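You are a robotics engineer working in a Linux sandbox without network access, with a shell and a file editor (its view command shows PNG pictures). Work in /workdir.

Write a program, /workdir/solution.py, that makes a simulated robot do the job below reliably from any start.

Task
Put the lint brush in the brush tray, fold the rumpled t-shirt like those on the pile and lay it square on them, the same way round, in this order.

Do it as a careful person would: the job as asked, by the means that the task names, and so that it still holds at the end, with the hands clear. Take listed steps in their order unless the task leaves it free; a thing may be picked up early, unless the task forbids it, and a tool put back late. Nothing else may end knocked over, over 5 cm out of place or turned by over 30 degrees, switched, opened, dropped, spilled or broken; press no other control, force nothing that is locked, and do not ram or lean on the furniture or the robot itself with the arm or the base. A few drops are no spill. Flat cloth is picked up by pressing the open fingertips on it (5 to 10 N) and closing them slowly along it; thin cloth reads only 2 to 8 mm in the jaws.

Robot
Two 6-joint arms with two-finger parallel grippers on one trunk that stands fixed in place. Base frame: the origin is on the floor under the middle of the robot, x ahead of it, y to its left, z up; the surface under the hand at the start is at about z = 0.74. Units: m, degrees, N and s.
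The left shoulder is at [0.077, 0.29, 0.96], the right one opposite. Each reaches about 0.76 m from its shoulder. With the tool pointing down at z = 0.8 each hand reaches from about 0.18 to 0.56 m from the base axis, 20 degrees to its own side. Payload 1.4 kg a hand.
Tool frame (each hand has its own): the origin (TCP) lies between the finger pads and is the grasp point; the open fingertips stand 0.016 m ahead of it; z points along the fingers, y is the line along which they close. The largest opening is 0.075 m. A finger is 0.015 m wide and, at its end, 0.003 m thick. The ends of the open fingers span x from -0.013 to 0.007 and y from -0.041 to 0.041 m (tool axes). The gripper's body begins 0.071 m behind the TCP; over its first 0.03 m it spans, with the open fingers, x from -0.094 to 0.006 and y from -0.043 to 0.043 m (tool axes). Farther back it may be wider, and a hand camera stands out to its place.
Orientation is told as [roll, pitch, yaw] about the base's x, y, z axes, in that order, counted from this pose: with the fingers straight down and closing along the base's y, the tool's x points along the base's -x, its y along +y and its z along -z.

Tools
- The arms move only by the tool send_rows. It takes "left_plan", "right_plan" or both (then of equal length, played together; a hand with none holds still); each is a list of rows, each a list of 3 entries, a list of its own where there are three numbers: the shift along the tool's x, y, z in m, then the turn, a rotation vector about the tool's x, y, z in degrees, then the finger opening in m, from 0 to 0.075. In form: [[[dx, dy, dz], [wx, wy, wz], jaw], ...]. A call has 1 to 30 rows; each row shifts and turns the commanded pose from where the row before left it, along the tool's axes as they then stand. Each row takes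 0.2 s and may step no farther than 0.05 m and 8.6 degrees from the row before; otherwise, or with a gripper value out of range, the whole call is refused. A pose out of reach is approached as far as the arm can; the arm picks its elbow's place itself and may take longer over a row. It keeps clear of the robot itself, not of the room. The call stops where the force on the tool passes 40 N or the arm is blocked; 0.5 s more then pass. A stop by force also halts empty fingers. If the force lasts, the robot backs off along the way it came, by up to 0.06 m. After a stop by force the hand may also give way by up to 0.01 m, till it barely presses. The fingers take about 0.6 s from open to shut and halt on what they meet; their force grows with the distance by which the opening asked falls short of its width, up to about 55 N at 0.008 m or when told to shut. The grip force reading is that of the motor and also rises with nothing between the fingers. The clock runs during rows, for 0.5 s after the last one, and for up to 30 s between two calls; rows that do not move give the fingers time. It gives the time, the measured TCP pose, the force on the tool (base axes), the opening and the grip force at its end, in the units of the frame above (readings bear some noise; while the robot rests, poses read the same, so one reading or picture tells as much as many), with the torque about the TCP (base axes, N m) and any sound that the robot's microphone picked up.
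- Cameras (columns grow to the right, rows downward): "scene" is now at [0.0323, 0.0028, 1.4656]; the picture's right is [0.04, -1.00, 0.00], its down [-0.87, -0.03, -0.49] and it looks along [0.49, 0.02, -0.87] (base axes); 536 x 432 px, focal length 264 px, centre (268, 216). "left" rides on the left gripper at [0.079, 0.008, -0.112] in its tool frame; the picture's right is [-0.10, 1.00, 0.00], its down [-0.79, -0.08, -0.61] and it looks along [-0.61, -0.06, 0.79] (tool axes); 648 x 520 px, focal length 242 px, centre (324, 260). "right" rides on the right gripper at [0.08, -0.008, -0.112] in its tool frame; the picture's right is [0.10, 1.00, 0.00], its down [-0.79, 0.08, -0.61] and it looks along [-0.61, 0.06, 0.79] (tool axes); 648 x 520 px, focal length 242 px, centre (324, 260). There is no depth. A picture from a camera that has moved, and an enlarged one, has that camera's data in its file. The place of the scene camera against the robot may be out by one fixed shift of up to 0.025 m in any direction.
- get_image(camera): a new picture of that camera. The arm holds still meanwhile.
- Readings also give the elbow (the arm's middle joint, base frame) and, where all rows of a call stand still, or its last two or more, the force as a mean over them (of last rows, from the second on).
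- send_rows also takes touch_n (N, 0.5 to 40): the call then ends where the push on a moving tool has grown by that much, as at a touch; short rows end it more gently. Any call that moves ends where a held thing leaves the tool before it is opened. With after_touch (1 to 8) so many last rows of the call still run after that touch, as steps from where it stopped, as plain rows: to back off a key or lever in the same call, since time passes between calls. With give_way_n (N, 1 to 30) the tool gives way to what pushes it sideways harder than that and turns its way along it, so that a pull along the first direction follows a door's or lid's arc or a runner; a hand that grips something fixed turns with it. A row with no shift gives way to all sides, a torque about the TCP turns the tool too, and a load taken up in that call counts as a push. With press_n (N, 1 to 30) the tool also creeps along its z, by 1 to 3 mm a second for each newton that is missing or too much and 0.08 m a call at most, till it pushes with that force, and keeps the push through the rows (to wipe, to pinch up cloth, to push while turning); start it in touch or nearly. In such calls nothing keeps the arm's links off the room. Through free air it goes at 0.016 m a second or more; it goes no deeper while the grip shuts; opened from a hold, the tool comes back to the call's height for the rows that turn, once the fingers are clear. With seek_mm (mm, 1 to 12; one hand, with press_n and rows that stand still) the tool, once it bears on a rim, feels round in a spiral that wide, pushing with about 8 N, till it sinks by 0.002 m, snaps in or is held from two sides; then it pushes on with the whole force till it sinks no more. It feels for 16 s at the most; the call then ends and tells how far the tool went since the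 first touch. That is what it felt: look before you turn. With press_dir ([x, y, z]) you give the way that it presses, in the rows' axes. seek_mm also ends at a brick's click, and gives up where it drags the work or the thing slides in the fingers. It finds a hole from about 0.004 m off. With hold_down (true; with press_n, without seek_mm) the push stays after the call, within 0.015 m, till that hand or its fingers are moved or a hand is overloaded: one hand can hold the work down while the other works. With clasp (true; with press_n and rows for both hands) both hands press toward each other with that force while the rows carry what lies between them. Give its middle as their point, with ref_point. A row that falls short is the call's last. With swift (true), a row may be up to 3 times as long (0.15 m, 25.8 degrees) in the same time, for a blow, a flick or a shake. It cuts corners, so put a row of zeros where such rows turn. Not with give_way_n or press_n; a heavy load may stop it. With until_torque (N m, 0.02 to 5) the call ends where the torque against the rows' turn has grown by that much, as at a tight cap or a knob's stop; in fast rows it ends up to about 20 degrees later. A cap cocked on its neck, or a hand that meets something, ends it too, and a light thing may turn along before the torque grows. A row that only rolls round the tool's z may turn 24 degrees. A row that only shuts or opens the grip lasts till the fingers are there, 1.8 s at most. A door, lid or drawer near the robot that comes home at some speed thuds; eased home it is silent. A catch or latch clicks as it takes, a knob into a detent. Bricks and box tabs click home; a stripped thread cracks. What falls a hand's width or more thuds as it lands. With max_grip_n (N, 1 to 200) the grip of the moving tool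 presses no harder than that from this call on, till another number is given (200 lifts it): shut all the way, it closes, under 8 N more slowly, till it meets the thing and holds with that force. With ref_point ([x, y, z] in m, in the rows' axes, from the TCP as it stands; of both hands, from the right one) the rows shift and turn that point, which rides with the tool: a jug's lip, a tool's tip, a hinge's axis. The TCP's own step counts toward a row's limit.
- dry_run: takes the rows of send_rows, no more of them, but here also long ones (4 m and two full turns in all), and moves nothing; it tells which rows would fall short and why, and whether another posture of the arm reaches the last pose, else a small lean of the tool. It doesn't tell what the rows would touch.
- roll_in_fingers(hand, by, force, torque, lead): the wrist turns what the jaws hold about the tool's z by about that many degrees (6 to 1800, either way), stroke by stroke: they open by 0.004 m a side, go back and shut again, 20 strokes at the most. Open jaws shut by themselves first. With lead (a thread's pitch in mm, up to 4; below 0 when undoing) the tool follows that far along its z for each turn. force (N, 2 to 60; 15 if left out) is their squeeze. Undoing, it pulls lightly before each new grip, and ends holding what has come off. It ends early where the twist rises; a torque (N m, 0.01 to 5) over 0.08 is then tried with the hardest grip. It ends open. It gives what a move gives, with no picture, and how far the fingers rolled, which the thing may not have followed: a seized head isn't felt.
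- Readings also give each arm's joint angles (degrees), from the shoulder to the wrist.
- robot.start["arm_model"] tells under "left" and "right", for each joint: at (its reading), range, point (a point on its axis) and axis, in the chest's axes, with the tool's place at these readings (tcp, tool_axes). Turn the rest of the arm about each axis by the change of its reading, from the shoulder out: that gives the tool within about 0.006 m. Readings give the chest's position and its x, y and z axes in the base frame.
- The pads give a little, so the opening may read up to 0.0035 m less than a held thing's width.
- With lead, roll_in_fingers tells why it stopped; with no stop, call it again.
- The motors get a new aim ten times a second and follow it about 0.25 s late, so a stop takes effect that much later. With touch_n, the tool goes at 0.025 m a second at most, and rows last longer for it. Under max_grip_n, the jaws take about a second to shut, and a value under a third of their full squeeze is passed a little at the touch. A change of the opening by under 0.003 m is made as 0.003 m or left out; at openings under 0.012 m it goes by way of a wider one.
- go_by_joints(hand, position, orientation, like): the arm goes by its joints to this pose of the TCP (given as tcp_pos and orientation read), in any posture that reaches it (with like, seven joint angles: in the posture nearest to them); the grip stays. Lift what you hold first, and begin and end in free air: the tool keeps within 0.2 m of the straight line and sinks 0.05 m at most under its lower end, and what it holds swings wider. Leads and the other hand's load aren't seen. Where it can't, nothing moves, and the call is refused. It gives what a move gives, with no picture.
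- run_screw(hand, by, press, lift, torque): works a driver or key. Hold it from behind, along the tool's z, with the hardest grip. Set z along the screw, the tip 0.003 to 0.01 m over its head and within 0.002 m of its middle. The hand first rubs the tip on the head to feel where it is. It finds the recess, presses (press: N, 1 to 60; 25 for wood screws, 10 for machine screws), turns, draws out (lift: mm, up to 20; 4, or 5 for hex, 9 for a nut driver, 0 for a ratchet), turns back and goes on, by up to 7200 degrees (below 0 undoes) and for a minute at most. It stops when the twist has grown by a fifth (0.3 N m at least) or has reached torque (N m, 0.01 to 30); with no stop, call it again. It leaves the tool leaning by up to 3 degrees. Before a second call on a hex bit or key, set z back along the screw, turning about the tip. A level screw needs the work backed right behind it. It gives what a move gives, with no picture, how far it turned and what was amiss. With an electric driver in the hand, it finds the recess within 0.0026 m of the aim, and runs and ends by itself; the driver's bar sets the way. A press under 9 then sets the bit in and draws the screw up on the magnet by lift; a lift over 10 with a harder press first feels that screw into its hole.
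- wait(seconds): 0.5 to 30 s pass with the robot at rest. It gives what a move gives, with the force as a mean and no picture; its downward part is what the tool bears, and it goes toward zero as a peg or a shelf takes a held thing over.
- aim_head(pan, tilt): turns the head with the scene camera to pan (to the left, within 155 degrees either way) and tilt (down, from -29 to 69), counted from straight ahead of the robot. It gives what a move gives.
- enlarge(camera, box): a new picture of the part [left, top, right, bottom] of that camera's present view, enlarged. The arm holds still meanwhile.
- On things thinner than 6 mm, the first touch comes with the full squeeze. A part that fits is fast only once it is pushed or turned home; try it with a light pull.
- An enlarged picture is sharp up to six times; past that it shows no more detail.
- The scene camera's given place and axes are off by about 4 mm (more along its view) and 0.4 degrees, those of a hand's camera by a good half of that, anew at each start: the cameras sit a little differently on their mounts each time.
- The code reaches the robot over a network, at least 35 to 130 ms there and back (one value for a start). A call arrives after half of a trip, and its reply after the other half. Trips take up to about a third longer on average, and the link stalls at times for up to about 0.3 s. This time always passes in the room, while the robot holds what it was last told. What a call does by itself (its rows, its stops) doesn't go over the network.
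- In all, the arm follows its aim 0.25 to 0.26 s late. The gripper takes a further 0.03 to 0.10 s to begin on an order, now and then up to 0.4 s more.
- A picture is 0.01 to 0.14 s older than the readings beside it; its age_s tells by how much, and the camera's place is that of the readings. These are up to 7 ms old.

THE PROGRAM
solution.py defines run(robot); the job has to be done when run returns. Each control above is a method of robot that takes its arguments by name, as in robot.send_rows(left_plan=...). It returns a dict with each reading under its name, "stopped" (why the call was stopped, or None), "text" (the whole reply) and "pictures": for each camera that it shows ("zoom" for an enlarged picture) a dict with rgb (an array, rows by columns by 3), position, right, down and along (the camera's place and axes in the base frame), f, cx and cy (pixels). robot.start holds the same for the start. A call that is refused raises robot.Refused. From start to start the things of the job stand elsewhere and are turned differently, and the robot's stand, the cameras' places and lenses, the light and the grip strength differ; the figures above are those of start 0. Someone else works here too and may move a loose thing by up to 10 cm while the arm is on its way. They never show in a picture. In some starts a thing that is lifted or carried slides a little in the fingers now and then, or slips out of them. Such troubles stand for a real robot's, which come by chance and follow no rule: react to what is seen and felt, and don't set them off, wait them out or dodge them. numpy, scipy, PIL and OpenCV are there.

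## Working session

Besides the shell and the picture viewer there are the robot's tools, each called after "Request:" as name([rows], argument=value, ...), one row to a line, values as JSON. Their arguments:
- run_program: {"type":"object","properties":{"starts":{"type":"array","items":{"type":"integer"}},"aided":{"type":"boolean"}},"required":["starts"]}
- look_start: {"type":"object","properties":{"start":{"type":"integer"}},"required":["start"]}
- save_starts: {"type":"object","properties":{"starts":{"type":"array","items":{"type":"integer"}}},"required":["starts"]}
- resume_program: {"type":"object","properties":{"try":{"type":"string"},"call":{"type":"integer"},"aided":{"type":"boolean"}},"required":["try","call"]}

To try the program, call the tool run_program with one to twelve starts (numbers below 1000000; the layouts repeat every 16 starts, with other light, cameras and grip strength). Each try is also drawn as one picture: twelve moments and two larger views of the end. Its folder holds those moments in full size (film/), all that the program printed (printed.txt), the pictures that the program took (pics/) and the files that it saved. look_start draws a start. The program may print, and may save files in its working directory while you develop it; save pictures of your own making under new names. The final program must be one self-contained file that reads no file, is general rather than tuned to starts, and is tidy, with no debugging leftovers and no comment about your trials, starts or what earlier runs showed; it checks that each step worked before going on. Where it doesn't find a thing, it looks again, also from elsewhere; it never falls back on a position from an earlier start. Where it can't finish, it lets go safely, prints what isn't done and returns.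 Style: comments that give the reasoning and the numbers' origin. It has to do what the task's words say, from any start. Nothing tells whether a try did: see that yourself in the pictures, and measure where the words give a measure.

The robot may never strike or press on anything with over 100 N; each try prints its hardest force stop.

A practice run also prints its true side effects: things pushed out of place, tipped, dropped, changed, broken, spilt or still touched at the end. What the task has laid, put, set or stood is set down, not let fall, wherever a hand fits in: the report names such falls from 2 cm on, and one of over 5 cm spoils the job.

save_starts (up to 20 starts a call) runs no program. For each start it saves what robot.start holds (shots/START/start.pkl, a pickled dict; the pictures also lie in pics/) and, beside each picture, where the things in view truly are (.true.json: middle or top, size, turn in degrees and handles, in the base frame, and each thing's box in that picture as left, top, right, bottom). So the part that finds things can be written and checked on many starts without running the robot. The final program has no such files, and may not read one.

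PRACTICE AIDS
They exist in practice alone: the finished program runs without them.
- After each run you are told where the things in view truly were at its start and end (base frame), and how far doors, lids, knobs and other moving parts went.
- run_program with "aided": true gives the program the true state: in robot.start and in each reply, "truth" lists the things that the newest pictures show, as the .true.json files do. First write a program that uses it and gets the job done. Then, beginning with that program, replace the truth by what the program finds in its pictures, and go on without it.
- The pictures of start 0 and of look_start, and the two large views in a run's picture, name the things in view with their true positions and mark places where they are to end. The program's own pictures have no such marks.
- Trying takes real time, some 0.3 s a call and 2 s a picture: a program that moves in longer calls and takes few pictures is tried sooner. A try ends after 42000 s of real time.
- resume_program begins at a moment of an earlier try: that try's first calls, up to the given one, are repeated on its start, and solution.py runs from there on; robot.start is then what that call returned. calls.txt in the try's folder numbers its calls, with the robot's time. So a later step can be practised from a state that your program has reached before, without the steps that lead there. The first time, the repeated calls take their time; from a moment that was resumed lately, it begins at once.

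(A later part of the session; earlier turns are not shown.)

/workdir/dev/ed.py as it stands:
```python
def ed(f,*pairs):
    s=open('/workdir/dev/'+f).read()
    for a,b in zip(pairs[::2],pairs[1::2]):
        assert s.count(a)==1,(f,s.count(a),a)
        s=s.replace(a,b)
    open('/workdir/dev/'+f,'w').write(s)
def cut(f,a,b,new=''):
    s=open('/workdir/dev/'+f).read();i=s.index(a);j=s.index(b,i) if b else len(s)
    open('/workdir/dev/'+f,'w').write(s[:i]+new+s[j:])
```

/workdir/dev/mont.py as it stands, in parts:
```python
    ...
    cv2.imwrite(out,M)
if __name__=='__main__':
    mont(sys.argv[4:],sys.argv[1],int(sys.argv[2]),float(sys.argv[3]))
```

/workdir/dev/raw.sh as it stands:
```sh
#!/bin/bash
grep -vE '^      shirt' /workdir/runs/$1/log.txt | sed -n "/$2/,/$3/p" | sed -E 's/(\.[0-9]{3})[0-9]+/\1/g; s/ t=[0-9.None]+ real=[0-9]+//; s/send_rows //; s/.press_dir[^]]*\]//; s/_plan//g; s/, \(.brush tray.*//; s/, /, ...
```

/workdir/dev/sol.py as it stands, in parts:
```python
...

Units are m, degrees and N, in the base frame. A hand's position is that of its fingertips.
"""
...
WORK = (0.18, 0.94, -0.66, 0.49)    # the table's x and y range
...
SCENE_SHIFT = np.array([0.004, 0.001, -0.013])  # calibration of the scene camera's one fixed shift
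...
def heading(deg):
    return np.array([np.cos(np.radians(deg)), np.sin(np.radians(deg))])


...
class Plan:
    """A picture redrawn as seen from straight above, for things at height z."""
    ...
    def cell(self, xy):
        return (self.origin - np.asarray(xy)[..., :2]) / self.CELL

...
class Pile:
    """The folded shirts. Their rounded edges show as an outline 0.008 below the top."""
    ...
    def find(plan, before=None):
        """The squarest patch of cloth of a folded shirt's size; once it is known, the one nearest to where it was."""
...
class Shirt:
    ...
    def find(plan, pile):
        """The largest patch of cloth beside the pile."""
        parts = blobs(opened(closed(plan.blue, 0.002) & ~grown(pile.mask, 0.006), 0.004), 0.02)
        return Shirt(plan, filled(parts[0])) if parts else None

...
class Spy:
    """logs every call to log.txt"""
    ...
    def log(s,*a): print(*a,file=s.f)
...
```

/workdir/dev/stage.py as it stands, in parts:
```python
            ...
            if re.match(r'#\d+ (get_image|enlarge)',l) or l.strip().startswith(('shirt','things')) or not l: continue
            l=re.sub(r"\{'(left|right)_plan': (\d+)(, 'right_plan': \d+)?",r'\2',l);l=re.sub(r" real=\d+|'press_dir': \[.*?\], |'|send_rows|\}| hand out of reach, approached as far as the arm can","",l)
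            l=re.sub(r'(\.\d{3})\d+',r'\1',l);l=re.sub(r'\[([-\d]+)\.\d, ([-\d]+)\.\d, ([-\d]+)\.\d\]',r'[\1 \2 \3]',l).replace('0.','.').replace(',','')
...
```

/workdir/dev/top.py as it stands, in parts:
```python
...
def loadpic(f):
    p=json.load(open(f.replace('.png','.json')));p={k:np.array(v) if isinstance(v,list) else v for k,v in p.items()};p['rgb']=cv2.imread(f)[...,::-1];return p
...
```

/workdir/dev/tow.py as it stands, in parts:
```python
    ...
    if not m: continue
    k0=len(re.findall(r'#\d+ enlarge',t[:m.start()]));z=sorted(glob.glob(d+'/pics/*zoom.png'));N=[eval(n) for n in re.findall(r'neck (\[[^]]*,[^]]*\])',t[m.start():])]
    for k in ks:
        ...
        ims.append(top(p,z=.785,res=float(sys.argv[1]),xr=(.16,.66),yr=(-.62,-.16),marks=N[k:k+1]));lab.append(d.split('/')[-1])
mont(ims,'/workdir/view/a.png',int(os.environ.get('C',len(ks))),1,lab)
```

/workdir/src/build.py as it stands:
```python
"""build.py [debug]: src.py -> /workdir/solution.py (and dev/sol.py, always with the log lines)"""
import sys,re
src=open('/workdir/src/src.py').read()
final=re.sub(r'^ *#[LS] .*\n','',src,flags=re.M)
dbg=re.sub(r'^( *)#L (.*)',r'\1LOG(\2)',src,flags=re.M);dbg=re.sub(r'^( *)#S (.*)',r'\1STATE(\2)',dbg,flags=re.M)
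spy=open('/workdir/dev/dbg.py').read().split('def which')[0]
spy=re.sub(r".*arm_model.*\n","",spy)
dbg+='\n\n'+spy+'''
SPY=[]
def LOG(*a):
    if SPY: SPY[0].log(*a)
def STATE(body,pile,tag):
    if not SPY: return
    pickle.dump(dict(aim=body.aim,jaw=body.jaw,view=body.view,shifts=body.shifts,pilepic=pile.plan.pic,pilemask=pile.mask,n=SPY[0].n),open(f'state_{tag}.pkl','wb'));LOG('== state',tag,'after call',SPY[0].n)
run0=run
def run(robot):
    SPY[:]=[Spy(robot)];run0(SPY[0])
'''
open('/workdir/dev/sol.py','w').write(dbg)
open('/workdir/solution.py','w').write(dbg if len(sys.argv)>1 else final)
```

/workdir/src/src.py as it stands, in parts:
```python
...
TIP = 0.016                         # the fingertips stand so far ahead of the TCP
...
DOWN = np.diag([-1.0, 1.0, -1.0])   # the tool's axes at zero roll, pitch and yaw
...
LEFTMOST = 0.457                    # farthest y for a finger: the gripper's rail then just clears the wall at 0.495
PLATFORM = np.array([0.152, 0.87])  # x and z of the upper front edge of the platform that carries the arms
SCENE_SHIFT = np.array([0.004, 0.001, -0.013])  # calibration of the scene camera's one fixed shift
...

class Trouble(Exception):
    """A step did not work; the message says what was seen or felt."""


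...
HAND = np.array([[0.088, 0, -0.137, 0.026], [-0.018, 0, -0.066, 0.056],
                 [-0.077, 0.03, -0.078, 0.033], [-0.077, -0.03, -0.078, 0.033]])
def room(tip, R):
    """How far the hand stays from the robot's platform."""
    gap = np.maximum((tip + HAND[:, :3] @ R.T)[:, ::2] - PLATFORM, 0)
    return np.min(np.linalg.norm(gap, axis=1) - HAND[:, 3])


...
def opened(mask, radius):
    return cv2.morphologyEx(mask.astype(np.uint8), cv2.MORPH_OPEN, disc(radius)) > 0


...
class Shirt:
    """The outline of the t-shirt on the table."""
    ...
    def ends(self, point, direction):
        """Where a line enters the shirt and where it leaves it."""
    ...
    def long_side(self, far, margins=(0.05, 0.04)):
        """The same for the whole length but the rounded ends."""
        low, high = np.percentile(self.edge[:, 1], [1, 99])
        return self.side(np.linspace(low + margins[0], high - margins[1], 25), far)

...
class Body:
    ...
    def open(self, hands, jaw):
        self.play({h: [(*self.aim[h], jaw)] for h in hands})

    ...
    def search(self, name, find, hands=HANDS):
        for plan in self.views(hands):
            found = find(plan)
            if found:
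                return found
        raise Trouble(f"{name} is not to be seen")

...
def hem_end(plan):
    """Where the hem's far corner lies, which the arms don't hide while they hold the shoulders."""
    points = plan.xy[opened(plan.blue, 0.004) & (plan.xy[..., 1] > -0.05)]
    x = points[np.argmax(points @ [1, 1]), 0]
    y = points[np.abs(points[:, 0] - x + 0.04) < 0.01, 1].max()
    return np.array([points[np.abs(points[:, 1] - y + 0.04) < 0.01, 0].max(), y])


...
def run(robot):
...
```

```bash
cd /workdir/dev; python3 - <<'E'
from ed import *
ed('../src/src.py','''PLATFORM = np''','''NEAREST = 0.228                     # least x for upright fingers: the hand's camera then just clears the platform
PLATFORM = np''','''

class Trouble''','''TOW = 0.33                          # from grips in a folded shirt's fold to its collar
POOR_FIT = 0.08                     # two views of an edge that differ in a larger part of their area aren't trusted


class Trouble''')
E
sed -n 36,48p ../src/src.py; python3 ../src/build.py debug
cat > /tmp/eq.py <<'E'
import sys,os,glob;sys.path.insert(0,'/workdir/dev')
import numpy as np,fake,dbg,main,sol
from top import loadpic
d='/workdir/runs/061_start39/pics/'
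key=lambda f:int(f.split('/')[-1].split('_')[0])
def go(new):
    P={k:sorted(glob.glob(d+f'*_{k}.png'),key=key) for k in('zoom','left','right')}
    P={k:[f for f in v if key(f)>0] for k,v in P.items()}
    if new: del P['right'][2];del P['zoom'][-5:-3]
    class F(fake.Fake):
        def enlarge(s,**k): return {'pictures':{'zoom':loadpic(P['zoom'].pop(0))}}
        def get_image(s,camera): return {'pictures':{camera:loadpic(P[camera].pop(0)) if camera!='scene' else loadpic(sorted(glob.glob(d+'*_scene.png'),key=key)[-1])}}
        def send_rows(s,**k):
            r=super().send_rows(**k);r['text']=''
            for h in sol.HANDS:
                if len(P['zoom'])>(7 if new else 9) and r[h+'_width']<.01: r[h+'_width']=.021;r[h+'_gripper_force']=30
            rec.append(({a:len(b) if 'plan' in a else b for a,b in k.items() if a!='press_dir'},np.r_[r['left_tcp_pos'],r['right_tcp_pos']],np.r_[r['left_orientation'],r['right_orientation']]));return r
    rec=[];f=F([]);f.now['stopped']=None
    (sol.run(f) if new else main.run(dbg.Spy(f)));print(len(rec),{k:len(v) for k,v in P.items()});return rec
os.makedirs('/tmp/f_start0',exist_ok=True);os.chdir('/tmp/f_start0')
A=go(0);B=go(1)
for i,(a,b) in enumerate(zip(A,B)):
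    if a[0]!=b[0] or np.abs(a[1]-b[1]).max()>.0006 or np.abs(a[2]-b[2]).max()>.3: print(i,a[0],b[0] if a[0]!=b[0] else '',np.round(1000*(b[1]-a[1])),np.round(b[2]-a[2]))
E
python3 /tmp/eq.py 2>&1 | cut -c1-200 | tail -70
```

```text
PAD_TO_MIDDLE = 0.044
TRAY_RIM = 0.024
PILE_TOP = TABLE + 0.04             # two shirts, each 0.372 x 0.286 x 0.02
TOW = 0.33                          # from grips in a folded shirt's fold to its collar
POOR_FIT = 0.08                     # two views of an edge that differ in a larger part of their area aren't trusted


class Trouble(Exception):
    """A step did not work; the message says what was seen or felt."""


# ---------------------------------------------------------------- geometry

CLOSE call 94 0.014 left rail-wall 14 [[0.44, 0.44, 0.79], [0.4, -0.1, 0.79]]
CLOSE call 95 0.014 left rail-wall 0 [[0.43, 0.44, 0.79], [0.4, -0.1, 0.79]]
CLOSE call 96 0.014 left rail-wall 0 [[0.41, 0.44, 0.76], [0.39, -0.1, 0.76]]
CLOSE call 117 0.008 Lrail-Rupper 4 [[0.29, -0.29, 0.9], [0.5, -0.29, 0.93]]
CLOSE call 119 -0.004 Lrail-Rcam 8 [[0.27, 0.04, 0.85], [0.47, 0.06, 0.86]]
CLOSE call 120 0.006 Lrail-Rcam 0 [[0.26, 0.13, 0.84], [0.46, 0.15, 0.84]]
CLOSE call 121 0.006 Lrail-Rcam 0 [[0.26, 0.18, 0.78], [0.46, 0.21, 0.78]]
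CLOSE call 122 0.006 Lrail-Rcam 0 [[0.26, 0.18, 0.77], [0.46, 0.21, 0.77]]
CLOSE call 144 0.002 Lrail-Rupper 11 [[0.27, -0.36, 0.88], [0.42, -0.51, 0.89]]
CLOSE call 145 0.006 Lrail-Rupper 0 [[0.27, -0.36, 0.88], [0.4, -0.52, 0.89]]
CLOSE call 149 0.009 left platform 1 [[0.22, -0.29, 0.8], [0.21, -0.5, 0.81]]
CLOSE call 150 0.009 left platform 3 [[0.22, -0.27, 0.81], [0.19, -0.51, 0.81]]
153 {'zoom': 2, 'left': 0, 'right': 0}
CLOSE call 94 0.014 left rail-wall 14 [[0.44, 0.44, 0.79], [0.4, -0.1, 0.79]]
CLOSE call 95 0.014 left rail-wall 0 [[0.43, 0.44, 0.79], [0.4, -0.1, 0.79]]
CLOSE call 96 0.014 left rail-wall 0 [[0.41, 0.44, 0.76], [0.39, -0.1, 0.76]]
CLOSE call 119 -0.005 Lrail-Rcam 8 [[0.27, 0.04, 0.85], [0.47, 0.06, 0.86]]
CLOSE call 120 0.006 Lrail-Rcam 0 [[0.26, 0.13, 0.84], [0.46, 0.15, 0.84]]
CLOSE call 121 0.006 Lrail-Rcam 0 [[0.26, 0.18, 0.78], [0.46, 0.21, 0.78]]
CLOSE call 122 0.006 Lrail-Rcam 0 [[0.26, 0.18, 0.77], [0.46, 0.21, 0.77]]
CLOSE call 144 0.002 Lrail-Rupper 11 [[0.27, -0.36, 0.88], [0.42, -0.51, 0.89]]
CLOSE call 145 0.006 Lrail-Rupper 0 [[0.27, -0.36, 0.88], [0.4, -0.52, 0.89]]
CLOSE call 149 0.009 left platform 1 [[0.22, -0.29, 0.8], [0.21, -0.5, 0.81]]
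CLOSE call 150 0.008 left platform 3 [[0.22, -0.27, 0.81], [0.2, -0.52, 0.81]]
The t-shirt lies on the pile: it passes the pile's edges by 0.2 cm and its print is 0.6 cm off.
153 {'zoom': 1, 'left': 0, 'right': 0}
16 {'right_plan': 22} {'right_plan': 23} [ 0.  0.  0.  1. -6.  0.] [ 0.  0.  0.  0. -0.  0.]
17 {'right_plan': 1}  [ 0.  0.  0.  1. -6.  0.] [ 0.  0.  0. -0. -0.  0.]
18 {'right_plan': 3}  [ 0.  0.  0.  1. -6.  0.] [0. 0. 0. 0. 0. 0.]
19 {'right_plan': 1}  [ 0.  0.  0.  1. -6.  0.] [0. 0. 0. 0. 0. 0.]
20 {'right_plan': 7}  [ 0.  0.  0.  1. -6.  0.] [ 0.  0.  0. -0. -0. -0.]
115 {'left_plan': 10, 'right_plan': 10}  [ 0.  0. -0. -0.  0.  0.] [-3.  0.  2. -0. -0. -0.]
116 {'right_plan': 1} {'left_plan': 1, 'right_plan': 1} [0. 0. 2. 0. 0. 0.] [-3.  0.  2. -0. -0. -0.]
117 {'left_plan': 10, 'right_plan': 10} {'left_plan': 9, 'right_plan': 9} [-1.  1.  0.  0.  0.  0.] [-6. -4.  3. -0. -0. -0.]
118 {'left_plan': 8, 'right_plan': 8}  [-0.  0.  2.  0.  0.  0.] [-0.  0. -0. -0. -0. -0.]
119 {'left_plan': 13, 'right_plan': 13}  [-0.  0.  1.  0.  0.  0.] [ 0. -0.  0.  0. -0.  0.]
120 {'left_plan': 5, 'right_plan': 5}  [-0.  0.  1.  0.  0.  0.] [ 0. -0.  0.  0. -0.  0.]
121 {'left_plan': 2, 'right_plan': 2}  [-0.  0.  1.  0.  0.  0.] [ 0. -0.  0.  0. -0.  0.]
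122 {'left_plan': 9, 'right_plan': 9}  [-0.  0.  1.  0.  0.  0.] [ 0. -0.  0.  0. -0. -0.]
148 {'left_plan': 3, 'right_plan': 3}  [-1. -0.  0.  1. -0.  0.] [-0. -0.  0.  0. -0.  0.]
149 {'left_plan': 2, 'right_plan': 2}  [-1. -0.  0.  1. -0.  0.] [-0. -0.  0.  0. -0.  0.]
150 {'left_plan': 8, 'right_plan': 8}  [-1. -0. -0.  1. -0.  0.] [-0. -0.  0.  0. -0.  0.]
```

Request:
run_program(starts=[42,43,44,45,46,47])

```text
start 42: the program ran to its end; ended at 345 s after 199 calls; force stops 0; side effects: none; picture: runs/063_start42/film.png
truly, at the start (base frame, m): lint brush middle [0.452, 0.317, 0.752], turned 6.0 degrees; brush tray top [0.73, -0.36, 0.744], turned -95.0 degrees; cleanroom t-shirt middle [0.451, -0.041, 0.754], its own corners (two of the hem, then the upper outer ends) [[0.212, 0.164, 0.742], [0.201, -0.19, 0.764], [0.577, -0.237, 0.743], [0.594, 0.231, 0.747]], the middle of its top edge [0.597, -0.049, 0.77], 44% lying open; folded cleanroom t-shirt middle [0.367, -0.396, 0.769], turned -89.0 degrees; folded cleanroom t-shirt middle [0.385, -0.403, 0.749], turned -91.0 degrees
truly, at the end (base frame, m): lint brush middle [0.738, -0.341, 0.756], turned -104.0 degrees; brush tray top [0.73, -0.36, 0.744], turned -95.0 degrees; cleanroom t-shirt middle [0.328, -0.397, 0.795], its own corners (two of the hem, then the upper outer ends) [[0.475, -0.342, 0.785], [0.465, -0.476, 0.798], [0.316, -0.447, 0.784], [0.302, -0.395, 0.789]], the middle of its top edge [0.496, -0.386, 0.786], 26% lying open; folded cleanroom t-shirt middle [0.367, -0.396, 0.769], turned -89.0 degrees; folded cleanroom t-shirt middle [0.385, -0.403, 0.749], turned -91.0 degrees
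The t-shirt lies on the pile: it passes the pile's edges by 1.4 cm and its print is 2.3 cm off.

start 43: the program ran to its end; ended at 344 s after 201 calls; force stops 0; side effects: none; picture: runs/063_start43/film.png
truly, at the start (base frame, m): lint brush middle [0.47, 0.322, 0.752], turned 12.0 degrees; cleanroom t-shirt middle [0.451, -0.041, 0.754], its own corners (two of the hem, then the upper outer ends) [[0.212, 0.164, 0.742], [0.201, -0.19, 0.764], [0.577, -0.237, 0.743], [0.594, 0.231, 0.747]], the middle of its top edge [0.597, -0.049, 0.77], 44% lying open; folded cleanroom t-shirt middle [0.367, -0.396, 0.769], turned -89.0 degrees; folded cleanroom t-shirt middle [0.385, -0.403, 0.749], turned -91.0 degrees
truly, at the end (base frame, m): lint brush middle [0.744, -0.36, 0.756], turned -107.0 degrees; brush tray top [0.723, -0.36, 0.744], turned -104.0 degrees; cleanroom t-shirt middle [0.329, -0.414, 0.794], its own corners (two of the hem, then the upper outer ends) [[0.465, -0.336, 0.785], [0.471, -0.46, 0.79], [0.311, -0.452, 0.795], [0.378, -0.483, 0.812]], the middle of its top edge [0.496, -0.415, 0.787], 25% lying open; folded cleanroom t-shirt middle [0.367, -0.396, 0.769], turned -89.0 degrees; folded cleanroom t-shirt middle [0.385, -0.403, 0.749], turned -91.0 degrees
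Stopped: the t-shirt doesn't lie square: it passes the pile's edges by 1.1 cm and its print is 2.8 cm off. Not done: lay it square on the pile.

start 44: the program ran to its end; ended at 334 s after 194 calls; force stops 0; side effects: none; picture: runs/063_start44/film.png
truly, at the start (base frame, m): lint brush middle [0.38, 0.317, 0.752], turned -44.0 degrees; brush tray top [0.699, -0.361, 0.744], turned -61.0 degrees; cleanroom t-shirt middle [0.451, -0.041, 0.754], its own corners (two of the hem, then the upper outer ends) [[0.212, 0.164, 0.742], [0.201, -0.19, 0.764], [0.577, -0.237, 0.743], [0.594, 0.231, 0.747]], the middle of its top edge [0.597, -0.049, 0.77], 44% lying open; folded cleanroom t-shirt middle [0.367, -0.396, 0.769], turned -89.0 degrees; folded cleanroom t-shirt middle [0.385, -0.403, 0.749], turned -91.0 degrees
truly, at the end (base frame, m): lint brush middle [0.701, -0.366, 0.756], turned -58.0 degrees; brush tray top [0.698, -0.361, 0.744], turned -61.0 degrees; cleanroom t-shirt middle [0.344, -0.391, 0.794], its own corners (two of the hem, then the upper outer ends) [[0.432, -0.341, 0.784], [0.445, -0.446, 0.789], [0.311, -0.434, 0.786], [0.402, -0.455, 0.818]], the middle of its top edge [0.531, -0.404, 0.781], 27% lying open; folded cleanroom t-shirt middle [0.367, -0.396, 0.769], turned -89.0 degrees; folded cleanroom t-shirt middle [0.385, -0.403, 0.749], turned -91.0 degrees
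The t-shirt lies on the pile: it passes the pile's edges by 1.4 cm and its print is 0.5 cm off.

start 45: the program ran to its end; ended at 327 s after 194 calls; force stops 0; side effects: none; picture: runs/063_start45/film.png
truly, at the start (base frame, m): lint brush middle [0.43, 0.331, 0.752], turned 23.0 degrees; brush tray top [0.697, -0.382, 0.744], turned -69.0 degrees; cleanroom t-shirt middle [0.451, -0.041, 0.754], its own corners (two of the hem, then the upper outer ends) [[0.212, 0.164, 0.742], [0.201, -0.19, 0.764], [0.577, -0.237, 0.743], [0.594, 0.231, 0.747]], the middle of its top edge [0.597, -0.049, 0.77], 44% lying open; folded cleanroom t-shirt middle [0.367, -0.396, 0.769], turned -89.0 degrees; folded cleanroom t-shirt middle [0.385, -0.403, 0.749], turned -91.0 degrees
truly, at the end (base frame, m): lint brush middle [0.704, -0.37, 0.756], turned -69.0 degrees; brush tray top [0.697, -0.381, 0.744], turned -69.0 degrees; cleanroom t-shirt middle [0.341, -0.404, 0.793], its own corners (two of the hem, then the upper outer ends) [[0.45, -0.329, 0.786], [0.453, -0.448, 0.785], [0.343, -0.435, 0.784], [0.392, -0.45, 0.815]], the middle of its top edge [0.535, -0.394, 0.781], 28% lying open; folded cleanroom t-shirt middle [0.367, -0.396, 0.769], turned -89.0 degrees; folded cleanroom t-shirt middle [0.385, -0.403, 0.749], turned -91.0 degrees
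The t-shirt lies on the pile: it passes the pile's edges by 0.8 cm and its print is 1.1 cm off.

start 46: the program ran to its end; ended at 348 s after 201 calls; force stops 1, the hardest at 40 N; side effects: none; picture: runs/063_start46/film.png
truly, at the start (base frame, m): lint brush middle [0.354, 0.29, 0.752], turned 6.0 degrees; cleanroom t-shirt middle [0.451, -0.041, 0.754], its own corners (two of the hem, then the upper outer ends) [[0.212, 0.164, 0.742], [0.201, -0.19, 0.764], [0.577, -0.237, 0.743], [0.594, 0.231, 0.747]], the middle of its top edge [0.597, -0.049, 0.77], 44% lying open; folded cleanroom t-shirt middle [0.367, -0.396, 0.769], turned -89.0 degrees; folded cleanroom t-shirt middle [0.385, -0.403, 0.749], turned -91.0 degrees
truly, at the end (base frame, m): lint brush middle [0.737, -0.311, 0.756], turned -97.0 degrees; brush tray top [0.736, -0.311, 0.744], turned -97.0 degrees; cleanroom t-shirt middle [0.324, -0.396, 0.794], its own corners (two of the hem, then the upper outer ends) [[0.43, -0.319, 0.784], [0.428, -0.472, 0.79], [0.317, -0.402, 0.785], [0.412, -0.416, 0.792]], the middle of its top edge [0.513, -0.385, 0.781], 28% lying open; folded cleanroom t-shirt middle [0.367, -0.396, 0.769], turned -89.0 degrees; folded cleanroom t-shirt middle [0.385, -0.403, 0.749], turned -91.0 degrees
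The t-shirt lies on the pile: it passes the pile's edges by 1.0 cm and its print is 1.9 cm off.

start 47: the program ran to its end; ended at 350 s after 196 calls; force stops 0; side effects: none; picture: runs/063_start47/film.png
truly, at the start (base frame, m): lint brush middle [0.346, 0.245, 0.752], turned -34.0 degrees; cleanroom t-shirt middle [0.451, -0.041, 0.754], its own corners (two of the hem, then the upper outer ends) [[0.212, 0.164, 0.742], [0.201, -0.19, 0.764], [0.577, -0.237, 0.743], [0.594, 0.231, 0.747]], the middle of its top edge [0.597, -0.049, 0.77], 44% lying open; folded cleanroom t-shirt middle [0.367, -0.396, 0.769], turned -89.0 degrees; folded cleanroom t-shirt middle [0.385, -0.403, 0.749], turned -91.0 degrees
truly, at the end (base frame, m): lint brush middle [0.726, -0.348, 0.756], turned -97.0 degrees; brush tray top [0.72, -0.345, 0.744], turned -89.0 degrees; cleanroom t-shirt middle [0.338, -0.399, 0.794], its own corners (two of the hem, then the upper outer ends) [[0.419, -0.337, 0.788], [0.456, -0.414, 0.789], [0.341, -0.428, 0.794], [0.403, -0.445, 0.818]], the middle of its top edge [0.52, -0.391, 0.781], 26% lying open; folded cleanroom t-shirt middle [0.367, -0.396, 0.769], turned -89.0 degrees; folded cleanroom t-shirt middle [0.385, -0.403, 0.749], turned -91.0 degrees
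The t-shirt lies on the pile: it passes the pile's edges by 0.6 cm and its print is 1.0 cm off.
```

```bash
cd /workdir/dev; cat mont.py; cat > ov.py <<'E'
"""ov.py pattern... : per run a column: last lay, strip, packet, end (with the pile's box); needs no log"""
import sys,glob
from top import loadpic
from sol import *
def zooms(d):
    for f in sorted(glob.glob(d+'/pics/*zoom.png'),key=lambda f:int(f.split('/')[-1].split('_')[0])):
        p=loadpic(f);p['position']=p['position']+SCENE_SHIFT;yield p
def show(p,z,area,res,pile=None):
    Plan.CELL=res;pl=Plan(p,z,area);im=pl.rgb[...,::-1]/255.;im=np.clip(255*(im/np.percentile(im,99))**.85,0,255).astype(np.uint8).copy()
    if pile:
        a,b=heading(pile.yaw),heading(pile.yaw+90)
        for m,c in((0,(0,255,255)),(.025,(0,0,255)),(-.025,(0,0,255))):
            q=np.array([pl.cell(pile.middle+s*(pile.length/2+m)*a+t*(pile.width/2+m)*b)[::-1] for s,t in((1,1),(1,-1),(-1,-1),(-1,1))])
            cv2.polylines(im,[np.round(q).astype(np.int32)],True,c,1)
    Plan.CELL=.002;return im
def runs(pats): return [d for pat in pats for d in sorted(glob.glob('/workdir/runs/'+pat),key=lambda d:(d.split('_start')[0],int(d.split('start')[-1])))]
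if __name__=='__main__':
    cols=[];W=256
    for d in runs(sys.argv[1:]):
        Z=list(zooms(d));pile=Pile.find(Plan(Z[0],.745,WORK));r=.76/W
        ims=[show(Z[-7],.745,(.19,.76,-.27,.49),r),show(Z[-5],.745,(.19,.58,-.27,.49),r),show(Z[-3],.752,(.19,.59,-.23,.27),.5/W),show(Z[-1],.79,(.14,.6,-.6,-.2),.4/W,pile)]
        cv2.putText(ims[0],d.split('/')[-1],(2,12),0,.45,(0,0,0),1);cols.append(np.vstack(ims))
    cv2.imwrite('/workdir/view/a.png',np.hstack(cols))
E
python3 ov.py '063*'; grep -h STOP ../runs/063*/log.txt | cut -c1-200; grep -ho 'row [0-9]*: [^)]*' ../runs/063*/log.txt
```

```text
import sys,cv2,numpy as np
def mont(files,out,cols=4,scale=1.0,labels=None):
    ims=[]
    for i,f in enumerate(files):
        im=cv2.imread(f) if isinstance(f,str) else f.copy()
        if scale!=1: im=cv2.resize(im,None,fx=scale,fy=scale,interpolation=cv2.INTER_AREA if scale<1 else cv2.INTER_CUBIC)
        lab=labels[i] if labels else (f[-28:] if isinstance(f,str) else str(i))
        cv2.putText(im,str(lab),(3,14),0,0.45,(0,0,0),3);cv2.putText(im,str(lab),(3,14),0,0.45,(0,255,255),1)
        ims.append(im)
    h=max(i.shape[0] for i in ims);w=max(i.shape[1] for i in ims)
    rows=(len(ims)+cols-1)//cols
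    M=np.zeros((rows*h,cols*w,3),np.uint8)
    for k,im in enumerate(ims):
        M[k//cols*h:k//cols*h+im.shape[0],k%cols*w:k%cols*w+im.shape[1]]=im
    cv2.imwrite(out,M)
if __name__=='__main__':
    mont(sys.argv[4:],sys.argv[1],int(sys.argv[2]),float(sys.argv[3]))
#119 send_rows {'left_plan': 8, 'right_plan': 8} t=215.5 real=1260 STOP stopped in row 7 (left hand): the arm was blocked; the commanded pose is now the measured one
#170 send_rows {'left_plan': 3} t=292.0 real=2068 STOP stopped in row 3 (left hand): the held thing left the tool; the commanded pose is now the measured one
#165 send_rows {'left_plan': 3} t=291.5 real=1910 STOP stopped in row 3 (left hand): the held thing left the tool; the commanded pose is now the measured one
#177 send_rows {'right_plan': 3} t=310.1 real=2194 STOP stopped in row 3 (right hand): the held thing left the tool; the commanded pose is now the measured one
#118 send_rows {'left_plan': 8, 'right_plan': 8} t=206.1 real=1193 STOP stopped in row 8 (left hand): the arm was blocked; the commanded pose is now the measured one
#166 send_rows {'left_plan': 3} t=285.0 real=2048 STOP stopped in row 3 (left hand): the held thing left the tool; the commanded pose is now the measured one
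#178 send_rows {'right_plan': 3} t=302.8 real=2314 STOP stopped in row 3 (right hand): the held thing left the tool; the commanded pose is now the measured one
#51 send_rows {'left_plan': 2} t=74.5 real=222 STOP stopped in row 2 (left hand): the force on the tool passed its limit at 40 N (the readings are from after the stop); the commanded pose is now the m
#121 send_rows {'left_plan': 8, 'right_plan': 8} t=221.9 real=1291 STOP stopped in row 8 (left hand): the arm was blocked; the commanded pose is now the measured one
#172 send_rows {'left_plan': 3} t=298.7 real=2084 STOP stopped in row 3 (left hand): the held thing left the tool; the commanded pose is now the measured one
#118 send_rows {'left_plan': 8, 'right_plan': 8} t=220.9 real=1247 STOP stopped in row 7 (left hand): the arm was blocked; the commanded pose is now the measured one
#168 send_rows {'left_plan': 3} t=300.4 real=2120 STOP stopped in row 3 (left hand): the held thing left the tool; the commanded pose is now the measured one
row 2: the arm can't take that pose from this posture; short by 0.008 m and 0.0 degrees
row 6: the arm would meet the robot's body; short by 0.008 m and 0.0 degrees
row 1: the arm would meet the other arm; short by 0.005 m and 0.0 degrees
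row 1: the arm would meet the other arm; short by 0.01 m and 0.0 degrees
row 1: the arm would meet the robot's body; short by 0.004 m and 0.0 degrees
row 3: the arm would meet the robot's body; short by 0.006 m and 0.0 degrees
```

View /workdir/view/a.png

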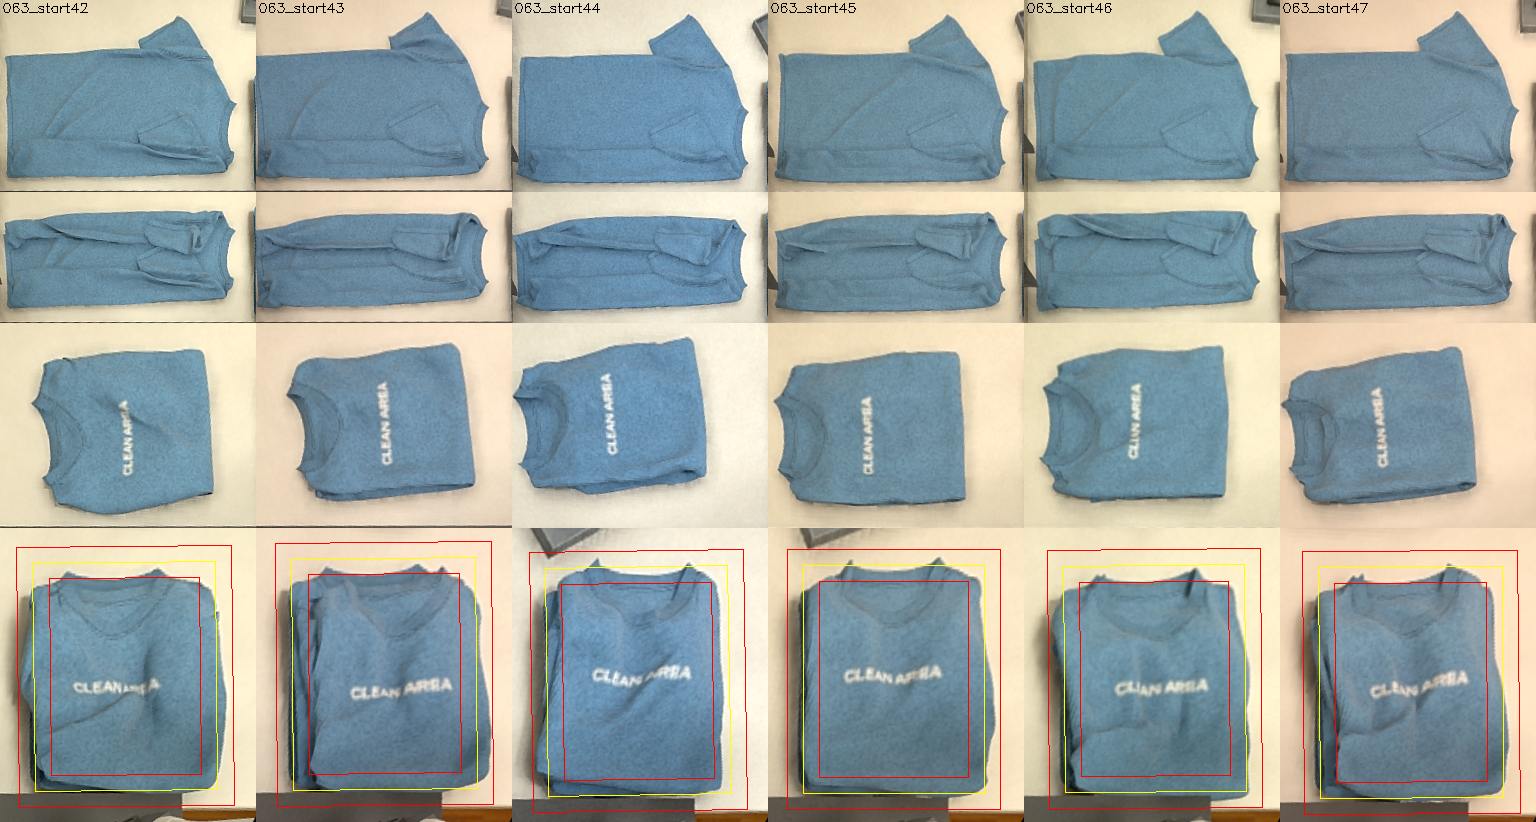

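```bash
cd /workdir/dev; for s in 42 43 44 45 46 47; do echo "== $s"; sed -n '/state strip/,$p' ../runs/063_start$s/log.txt | grep -E '^(sight|pinched|pair|strip|top|packet|astray)|!!' | sed -E 's/np.float64//g; s/(\.[0-9]{3})[0-9]+/\1/g; s/array//g; s/ hand out of reach, approached as far as the arm can//; s/send_rows.*real=[0-9]+//'"; s/[][(){}',]//g; s/0\././g" | tr -s ' ' | tr '\n' '|'; echo; done; grep -c 'blocked' ../runs/06[013]*/log.txt | tr '\n' ' ' | sed 's/..\/runs\///g; s/\/log.txt//g'; ./raw.sh 063_start46 '^#48 ' '^#53 ' 330;  ./raw.sh 063_start46 '^#119 ' '^#123 ' 330
```

```text
== 42
sight left .283 -.161 -.001 .02 .046|pinched left deep .017 width .004|sight right .5 -.15 -.035 .002 .02|pinched right deep .020 width .004|pair .289 -.167 .498 -.145 .208 -.013 left: -.001 .019 right: -.021 .006|strip 2.3 length .620 tips .059|top -.395 end .15 .044 drift -.004|sight left .28 -.122 .004 .019 .006|pinched left deep .025 width .004|sight right .505 -.099 -.024 .007 .01|pinched right deep .025 width .007|pair .282 -.121 .503 -.096 .214 -.005 left: .004 .018 right: -.005 .015 |packet 5.2 wide .312 .313 up -.032 .308 aside .002|astray .006 .235 -.392|
== 43
sight left .289 -.155 -.012 .021 .021|pinched left deep .020 width .003|sight right .491 -.142 -.039 . .035|pinched right deep .020 width .004|pair .294 -.156 .489 -.136 .193 -.013 left: -.012 .020 right: -.026 .005 |strip 2.1 length .627 tips .058|top -.398 end .15 .040 drift .014|sight left .295 -.131 -.007 .015 .011|pinched left deep .031 width .005|sight right .517 -.095 -.034 -.002 .014|pinched right deep .027 width .005|pair .304 -.130 .513 -.091 .204 -.021 left: -.006 .015 right: -.016 .006|packet 5.0 wide .284 .288 up -.035 .312 aside .006|astray -.006 .238 -.397|
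== 44
sight left .275 -.166 -.016 -.033 .026|pinched left deep .035 width .002|sight right .474 -.156 -.008 -. .024|#137 !!right: row 6 row 6: the arm would meet the robots body; short by .008 m and .0 degrees|#138 !!right: row 1 row 1: the arm would meet the other arm; short by .005 m and .0 degrees|#139 !!right: row 1 row 1: the arm would meet the other arm; short by .01 m and .0 degrees|pinched right deep .018 width .003|pair .304 -.175 .474 -.152 .169 -.017 left: -.015 -.033 right: .004 .005|strip 2.1 length .631 tips .050|top -.4 end .222 .053 drift .014|sight left .312 -.084 -.013 -.027 .017|pinched left deep .031 width .006|sight right .527 -.058 -.009 -.005 .014|pinched right deep .027 width .006|pair .319 -.078 .521 -.057 .195 -.000 left: -.012 -.026 right: .008 .003|packet 6.0 wide .283 .283 up -.035 .329 aside .005|astray .018 .218 -.393|#190 !!left: row 1 row 1: the arm would meet the robots body; short by .004 m and .0 degrees|#191 !!left: row 3 row 3: the arm would meet the robots body; short by .006 m and .0 degrees|
== 45
sight left .264 -.171 -.006 -.015 .02|pinched left deep .035 width .003|sight right .496 -.152 -.021 -.006 .024|pinched right deep .020 width .004|pair .290 -.175 .494 -.147 .201 -.025 left: -.006 -.015 right: -.008 -.000|strip .8 length .614 tips .063|top -.389 end .199 .043 drift .005|sight left .268 -.093 -.008 -.016 .006|pinched left deep .029 width .005|sight right .501 -.076 -.024 -.002 .004|pinched right deep .029 width .006|pair .272 -.087 .495 -.071 .215 -.005 left: -.007 -.015 right: -.005 .005|packet 2.6 wide .296 .296 up -.031 .331 aside -.000|astray .012 .218 -.392|
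== 46
sight left .278 -.163 -.001 .019 .012|pinched left deep .020 width .003|sight right .498 -.143 -.019 . .012|pinched right deep .020 width .004|pair .288 -.170 .497 -.138 .207 -.026 left: -.000 .018 right: -.006 .005|strip 1.7 length .601 tips .057|top -.4 end .194 .069 drift -.001|sight left .276 -.098 . .013 .011|pinched left deep .032 width .006|sight right .513 -.093 -.017 .006 .027|pinched right deep .023 width .003|pair .283 -.092 .516 -.086 .225 -.005 left: .000 .012 right: .002 .013|packet .1 wide .294 .301 up -.038 .325 aside .009|astray .044 .225 -.400|
== 47
sight left .277 -.162 .006 -.001 .021|pinched left deep .021 width .004|sight right .491 -.153 -.015 .003 .029|pinched right deep .021 width .003|pair .283 -.163 .489 -.147 .204 -.009 left: .005 -.001 right: -.002 .008|strip 1.8 length .622 tips .062|top -.389 end .203 .036 drift .000|sight left .291 -.086 .004 .001 .011|pinched left deep .030 width .006|sight right .51 -.057 -.014 .002 .012|pinched right deep .025 width .005|pair .298 -.081 .509 -.051 .205 -.008 left: .003 .001 right: .003 .010|packet 5.8 wide .281 .285 up -.037 .326 aside .007|astray .012 .219 -.401|
060_start30:1 060_start31:1 060_start32:0 060_start33:1 060_start34:0 060_start35:1 061_start36:0 061_start37:0 061_start38:0 061_start39:0 061_start40:1 061_start41:0 063_start42:1 063_start43:0 063_start44:0 063_start45:1 063_start46:1 063_start47:1 
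#48 {left: 12} l [0.239,0.093,0.809] [-3.1,13.5,49.1] F [1.6,0.4,2.3] w 0.064 g 0.1
#49 get_image {camera: left}
sight left [0.223 0.09 ] [-0.006 0.008] 0.021
#50 {left: 2} l [0.232,0.105,0.779] [-2.5,13.6,49.4] F [0.2,0.0,2.9] w 0.075 g 0.1
#51 {left: 2} STOP stopped in row 2 (left hand): the force on the tool passed its limit at 40 N (the readings are from after the stop) l [0.230,0.105,0.758] [-2.3,13.7,49.4] F [0.1,0.4,1.8] w 0.075 g 0.0
#52 {left: 10,press_n: 6,,max_grip_n: 35} l [0.237,0.095,0.754] [-4.2,15.6,48.8] F [-1.1,2.5,8.9] w 0.004 g 34.3
#53 {left: 2}

#119 enlarge {camera: scene,box: [99,135,474,318]}
held {left: np.float64(0.005),right: np.float64(0.019)}
#120 {left: 3,right: 3} l [0.446,0.433,0.781] [-2.7,-28.5,6.1] F [0.6,0.0,1.8] w 0.003 g 33.0 r [0.416,-0.064,0.786] [6.8,-26.9,-13.3] F [0.6,-1.4,2.8] w 0.002 g 32.2
#121 {left: 8,right: 8} STOP stopped in row 8 (left hand): the arm was blocked l [0.418,0.430,0.803] [-3.1,-27.3,6.9] F [0.0,0.0,1.7] w 0.025 g 0.1 r [0.393,-0.063,0.813] [6.8,-27.1,-13.6] F [-1.5,-0.6,1.0] w 0.024 g 0.0
#122 {left: 14,right: 14} l [0.200,0.331,1.019] [0.3,-15.7,0.4] F [2.4,-2.2,3.1] w 0.075 g 0.0 r [0.184,-0.481,1.000] [-0.7,-10.3,-50.2] F [3.3,-1.3,2.0] w 0.074 g 0.1
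== state strip after call 122
#123 enlarge {camera: scene,box: [99,135,474,318]}
```

```bash
cd /workdir/dev; cat > /tmp/v.py <<'E'
import sys;sys.path.insert(0,'/workdir/dev')
from ov import *
ims=[]
for d in runs(['063*']):
    Z=list(zooms(d));im=show(Z[-4],.745,(.19,.62,-.1,.3),.4/256);h=hem_end(Plan(Z[-4],.745,WORK));print(h,hem_end(Plan(Z[-5],.745,WORK)))
    cv2.circle(im,(int((.3-h[1])/.4*256),int((.62-h[0])/.4*256)),3,(0,0,255),-1);ims.append(im)
f=cv2.imread('/workdir/runs/063_start47/film.png');print(f.shape)
f=f[int(f.shape[0]*.55):];f=cv2.resize(f,(1536,int(f.shape[0]*1536/f.shape[1])))
cv2.imwrite('/workdir/view/a.png',np.vstack([np.hstack(ims),f]))
R=Rotation.from_euler('xyz',[-2.3,13.7,49.4],degrees=True).as_matrix()@DOWN;tip=np.array([.23,.105,.758])+TIP*R[:,2];print(room(tip,R),(tip+HAND[:,:3]@R.T).round(3))
E
python3 /tmp/v.py; grep -c "passed its limit" ../runs/05[6-9]*/log.txt ../runs/06*/log.txt | grep -v ':0'
```

```text
[0.516 0.074] [0.498 0.48 ]
[0.508 0.052] [0.472 0.49 ]
[0.5   0.172] [0.464 0.48 ]
[0.49  0.154] [0.474 0.462]
[0.526 0.116] [0.512 0.448]
[0.484 0.17 ] [0.468 0.48 ]
(1000, 1280, 3)
0.019649376216370567 [[0.189 0.065 0.896]
 [0.248 0.129 0.802]
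 [0.263 0.194 0.799]
 [0.309 0.155 0.801]]
../runs/063_start46/log.txt:1
```

View /workdir/view/a.png

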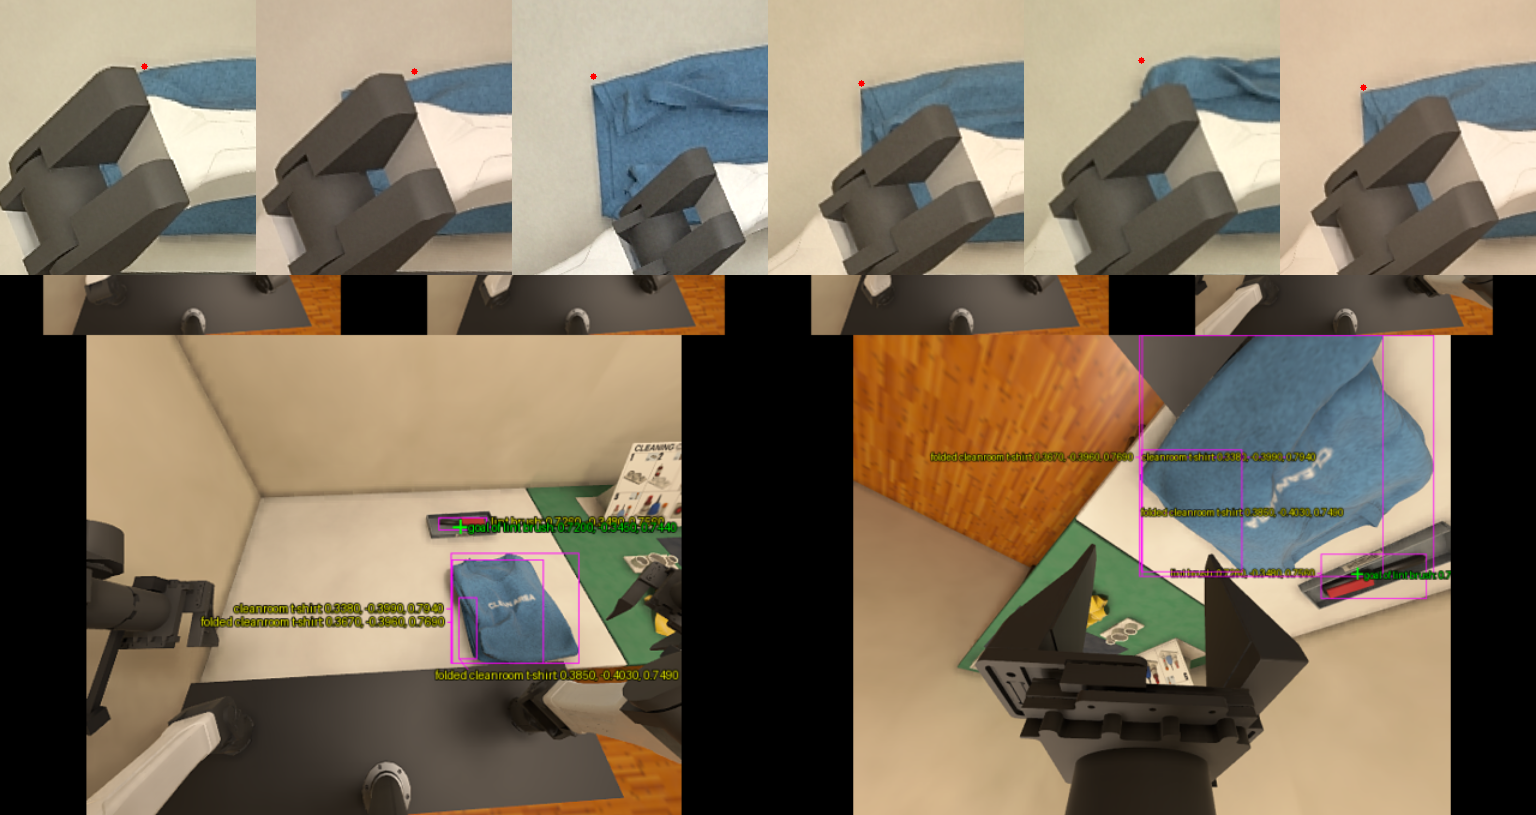

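```bash
cd /workdir/dev; cat > /tmp/h.py <<'E'
import sys,re;sys.path.insert(0,'/workdir/dev')
from ov import *
def fe(pl,y): 
    p=pl.xy[opened(pl.blue,.004)];return np.mean([p[np.abs(p[:,1]-v)<.003,0].max() for v in y+np.linspace(-.015,.015,5)])
for d in runs(['06[013]*']):
    t=open(d+'/log.txt').read();Z=list(zooms(d));k=len(re.findall(r'#\d+ enlarge',t.split('== state strip')[0]))
    A,B=Plan(Z[k],.745,WORK),Plan(Z[k+1],.745,WORK)
    L=float(re.search(r'^strip .*length (\S+)',t,re.M)[1]);turn,end,past=map(float,re.search(r'^top (\S+) end (\S+) (\S+)',t,re.M).groups())
    tr=float(re.search(r'^strip (\S+)',t,re.M)[1])
    m=hem_end(B)-hem_end(A);pile=Pile.find(Plan(Z[0],.745,WORK));s=Shirt.find(A,pile);(n,ax),(f,_)=s.long_side(0),s.long_side(1);hem=s.ends((n+f)/2,ax)[1]
    my=turn+L-.067-hem[1]
    try: P=Shirt.find(Plan(Z[k+2],.752,WORK),pile);pl=P.length
    except: pl=0
    seg=t.split('\nheld')[1].split('\n')[1:6]
    print(d[-2:],'res %.3f'%(end-(turn+past+L-.07)),'drift %.3f'%(m@heading(tr)),*['%.3f'%(np.array([fe(B,y)-fe(A,y-my),my])@heading(tr)) for y in(.06,.02,-.02)],'len %.3f past %.3f'%(pl,past),'|','BLK' if 'blocked' in seg[3] else '   ',seg[1].split('w')[0].strip()[2:],seg[4].split(']')[0].strip()[2:])
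E
python3 /tmp/h.py
```

```text
30 res -0.002 drift 0.001 -0.003 -0.007 -0.007 len 0.369 past 0.042 | BLK [0.4128, 0.4324, 0.7893] [-2.8, -29.9, 5.6] F [0.6, -4.0, 3.5] [0.3666, 0.4222, 0.8074
31 res -0.004 drift -0.006 -0.005 -0.005 -0.006 len 0.365 past 0.046 | BLK [0.4034, 0.4345, 0.788] [-3.1, -28.2, 6.6] F [0.5, -1.9, 3.8] [0.3666, 0.4327, 0.8365
32 res 0.005 drift 0.004 0.003 0.001 -0.002 len 0.489 past 0.053 |     [0.4294, 0.4281, 0.7873] [-3.0, -28.4, 6.2] F [-0.2, -2.1, 2.9] [0.3858, 0.4292, 0.8652
33 res 0.010 drift 0.003 0.004 0.004 0.002 len 0.363 past 0.046 | BLK [0.4151, 0.4367, 0.7801] [-3.2, -28.9, 6.0] F [0.3, -1.8, 3.7] [0.3908, 0.4341, 0.7847
34 res -0.000 drift 0.005 0.005 0.006 0.007 len 0.368 past 0.046 |     [0.3837, 0.4297, 0.7883] [-3.4, -28.5, 7.2] F [0.5, -0.7, 2.4] [0.3408, 0.4282, 0.8673
35 res 0.005 drift -0.031 -0.029 -0.028 -0.027 len 0.364 past 0.052 | BLK [0.3925, 0.4383, 0.7827] [-3.6, -28.4, 8.1] F [-0.9, -1.4, 2.8] [0.3577, 0.4365, 0.8232
36 res 0.002 drift 0.013 0.010 0.008 0.007 len 0.537 past 0.051 |     [0.426, 0.431, 0.7854] [-3.2, -28.5, 6.8] F [0.7, -1.5, 2.3] [0.3823, 0.4319, 0.8613
37 res 0.013 drift 0.008 0.011 0.008 0.007 len 0.364 past 0.061 |     [0.4225, 0.4283, 0.7844] [-3.1, -28.4, 6.7] F [0.7, -1.2, 3.2] [0.3799, 0.4289, 0.8623
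38 res 0.012 drift 0.016 0.016 0.016 0.014 len 0.356 past 0.055 |     [0.4195, 0.4294, 0.7854] [-3.5, -28.5, 6.6] F [0.2, -0.2, 2.8] [0.3782, 0.4281, 0.861
39 res 0.006 drift 0.004 0.005 0.004 0.004 len 0.365 past 0.041 |     [0.4127, 0.4318, 0.7831] [-4.0, -28.2, 7.9] F [1.6, -1.6, 3.1] [0.3666, 0.4285, 0.8566
40 res -0.000 drift 0.015 0.014 0.014 0.015 len 0.378 past 0.042 |     [0.3973, 0.4326, 0.7854] [-3.9, -28.7, 8.0] F [0.4, -1.3, 1.7] [0.3495, 0.4284, 0.861
41 res 0.000 drift 0.009 0.007 0.008 0.004 len 0.374 past 0.053 |     [0.4183, 0.4315, 0.7815] [-3.0, -28.6, 6.4] F [1.0, -0.9, 3.3] [0.3748, 0.4317, 0.8584
42 res -0.050 drift 0.002 0.001 -0.002 -0.003 len 0.341 past 0.045 | BLK [0.4285, 0.4295, 0.7804] [-3.1, -28.1, 6.1] F [1.3, -0.9, 2.7] [0.4046, 0.4305, 0.7999Traceback (most recent call last):
  File "/tmp/h.py", line 15, in <module>
    print(d[-2:],'res %.3f'%(end-(turn+past+L-.07)),'drift %.3f'%(m@heading(tr)),*['%.3f'%(np.array([fe(B,y)-fe(A,y-my),my])@heading(tr)) for y in(.06,.02,-.02)],'len %.3f past %.3f'%(pl,past),'|','BLK' if 'blocked' in seg[3] else '   ',seg[1].split('w')[0].strip()[2:],seg[4].split(']')[0].strip()[2:])
                                                                                                     ~~^^^^^
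  File "/tmp/h.py", line 4, in fe
    p=pl.xy[opened(pl.blue,.004)];return np.mean([p[np.abs(p[:,1]-v)<.003,0].max() for v in y+np.linspace(-.015,.015,5)])
                                                  ~~~~~~~~~~~~~~~~~~~~~~~~~~~~~~^^
    return umr_maximum(a, axis, None, out, keepdims, initial, where)
ValueError: zero-size array to reduction operation maximum which has no identity
```

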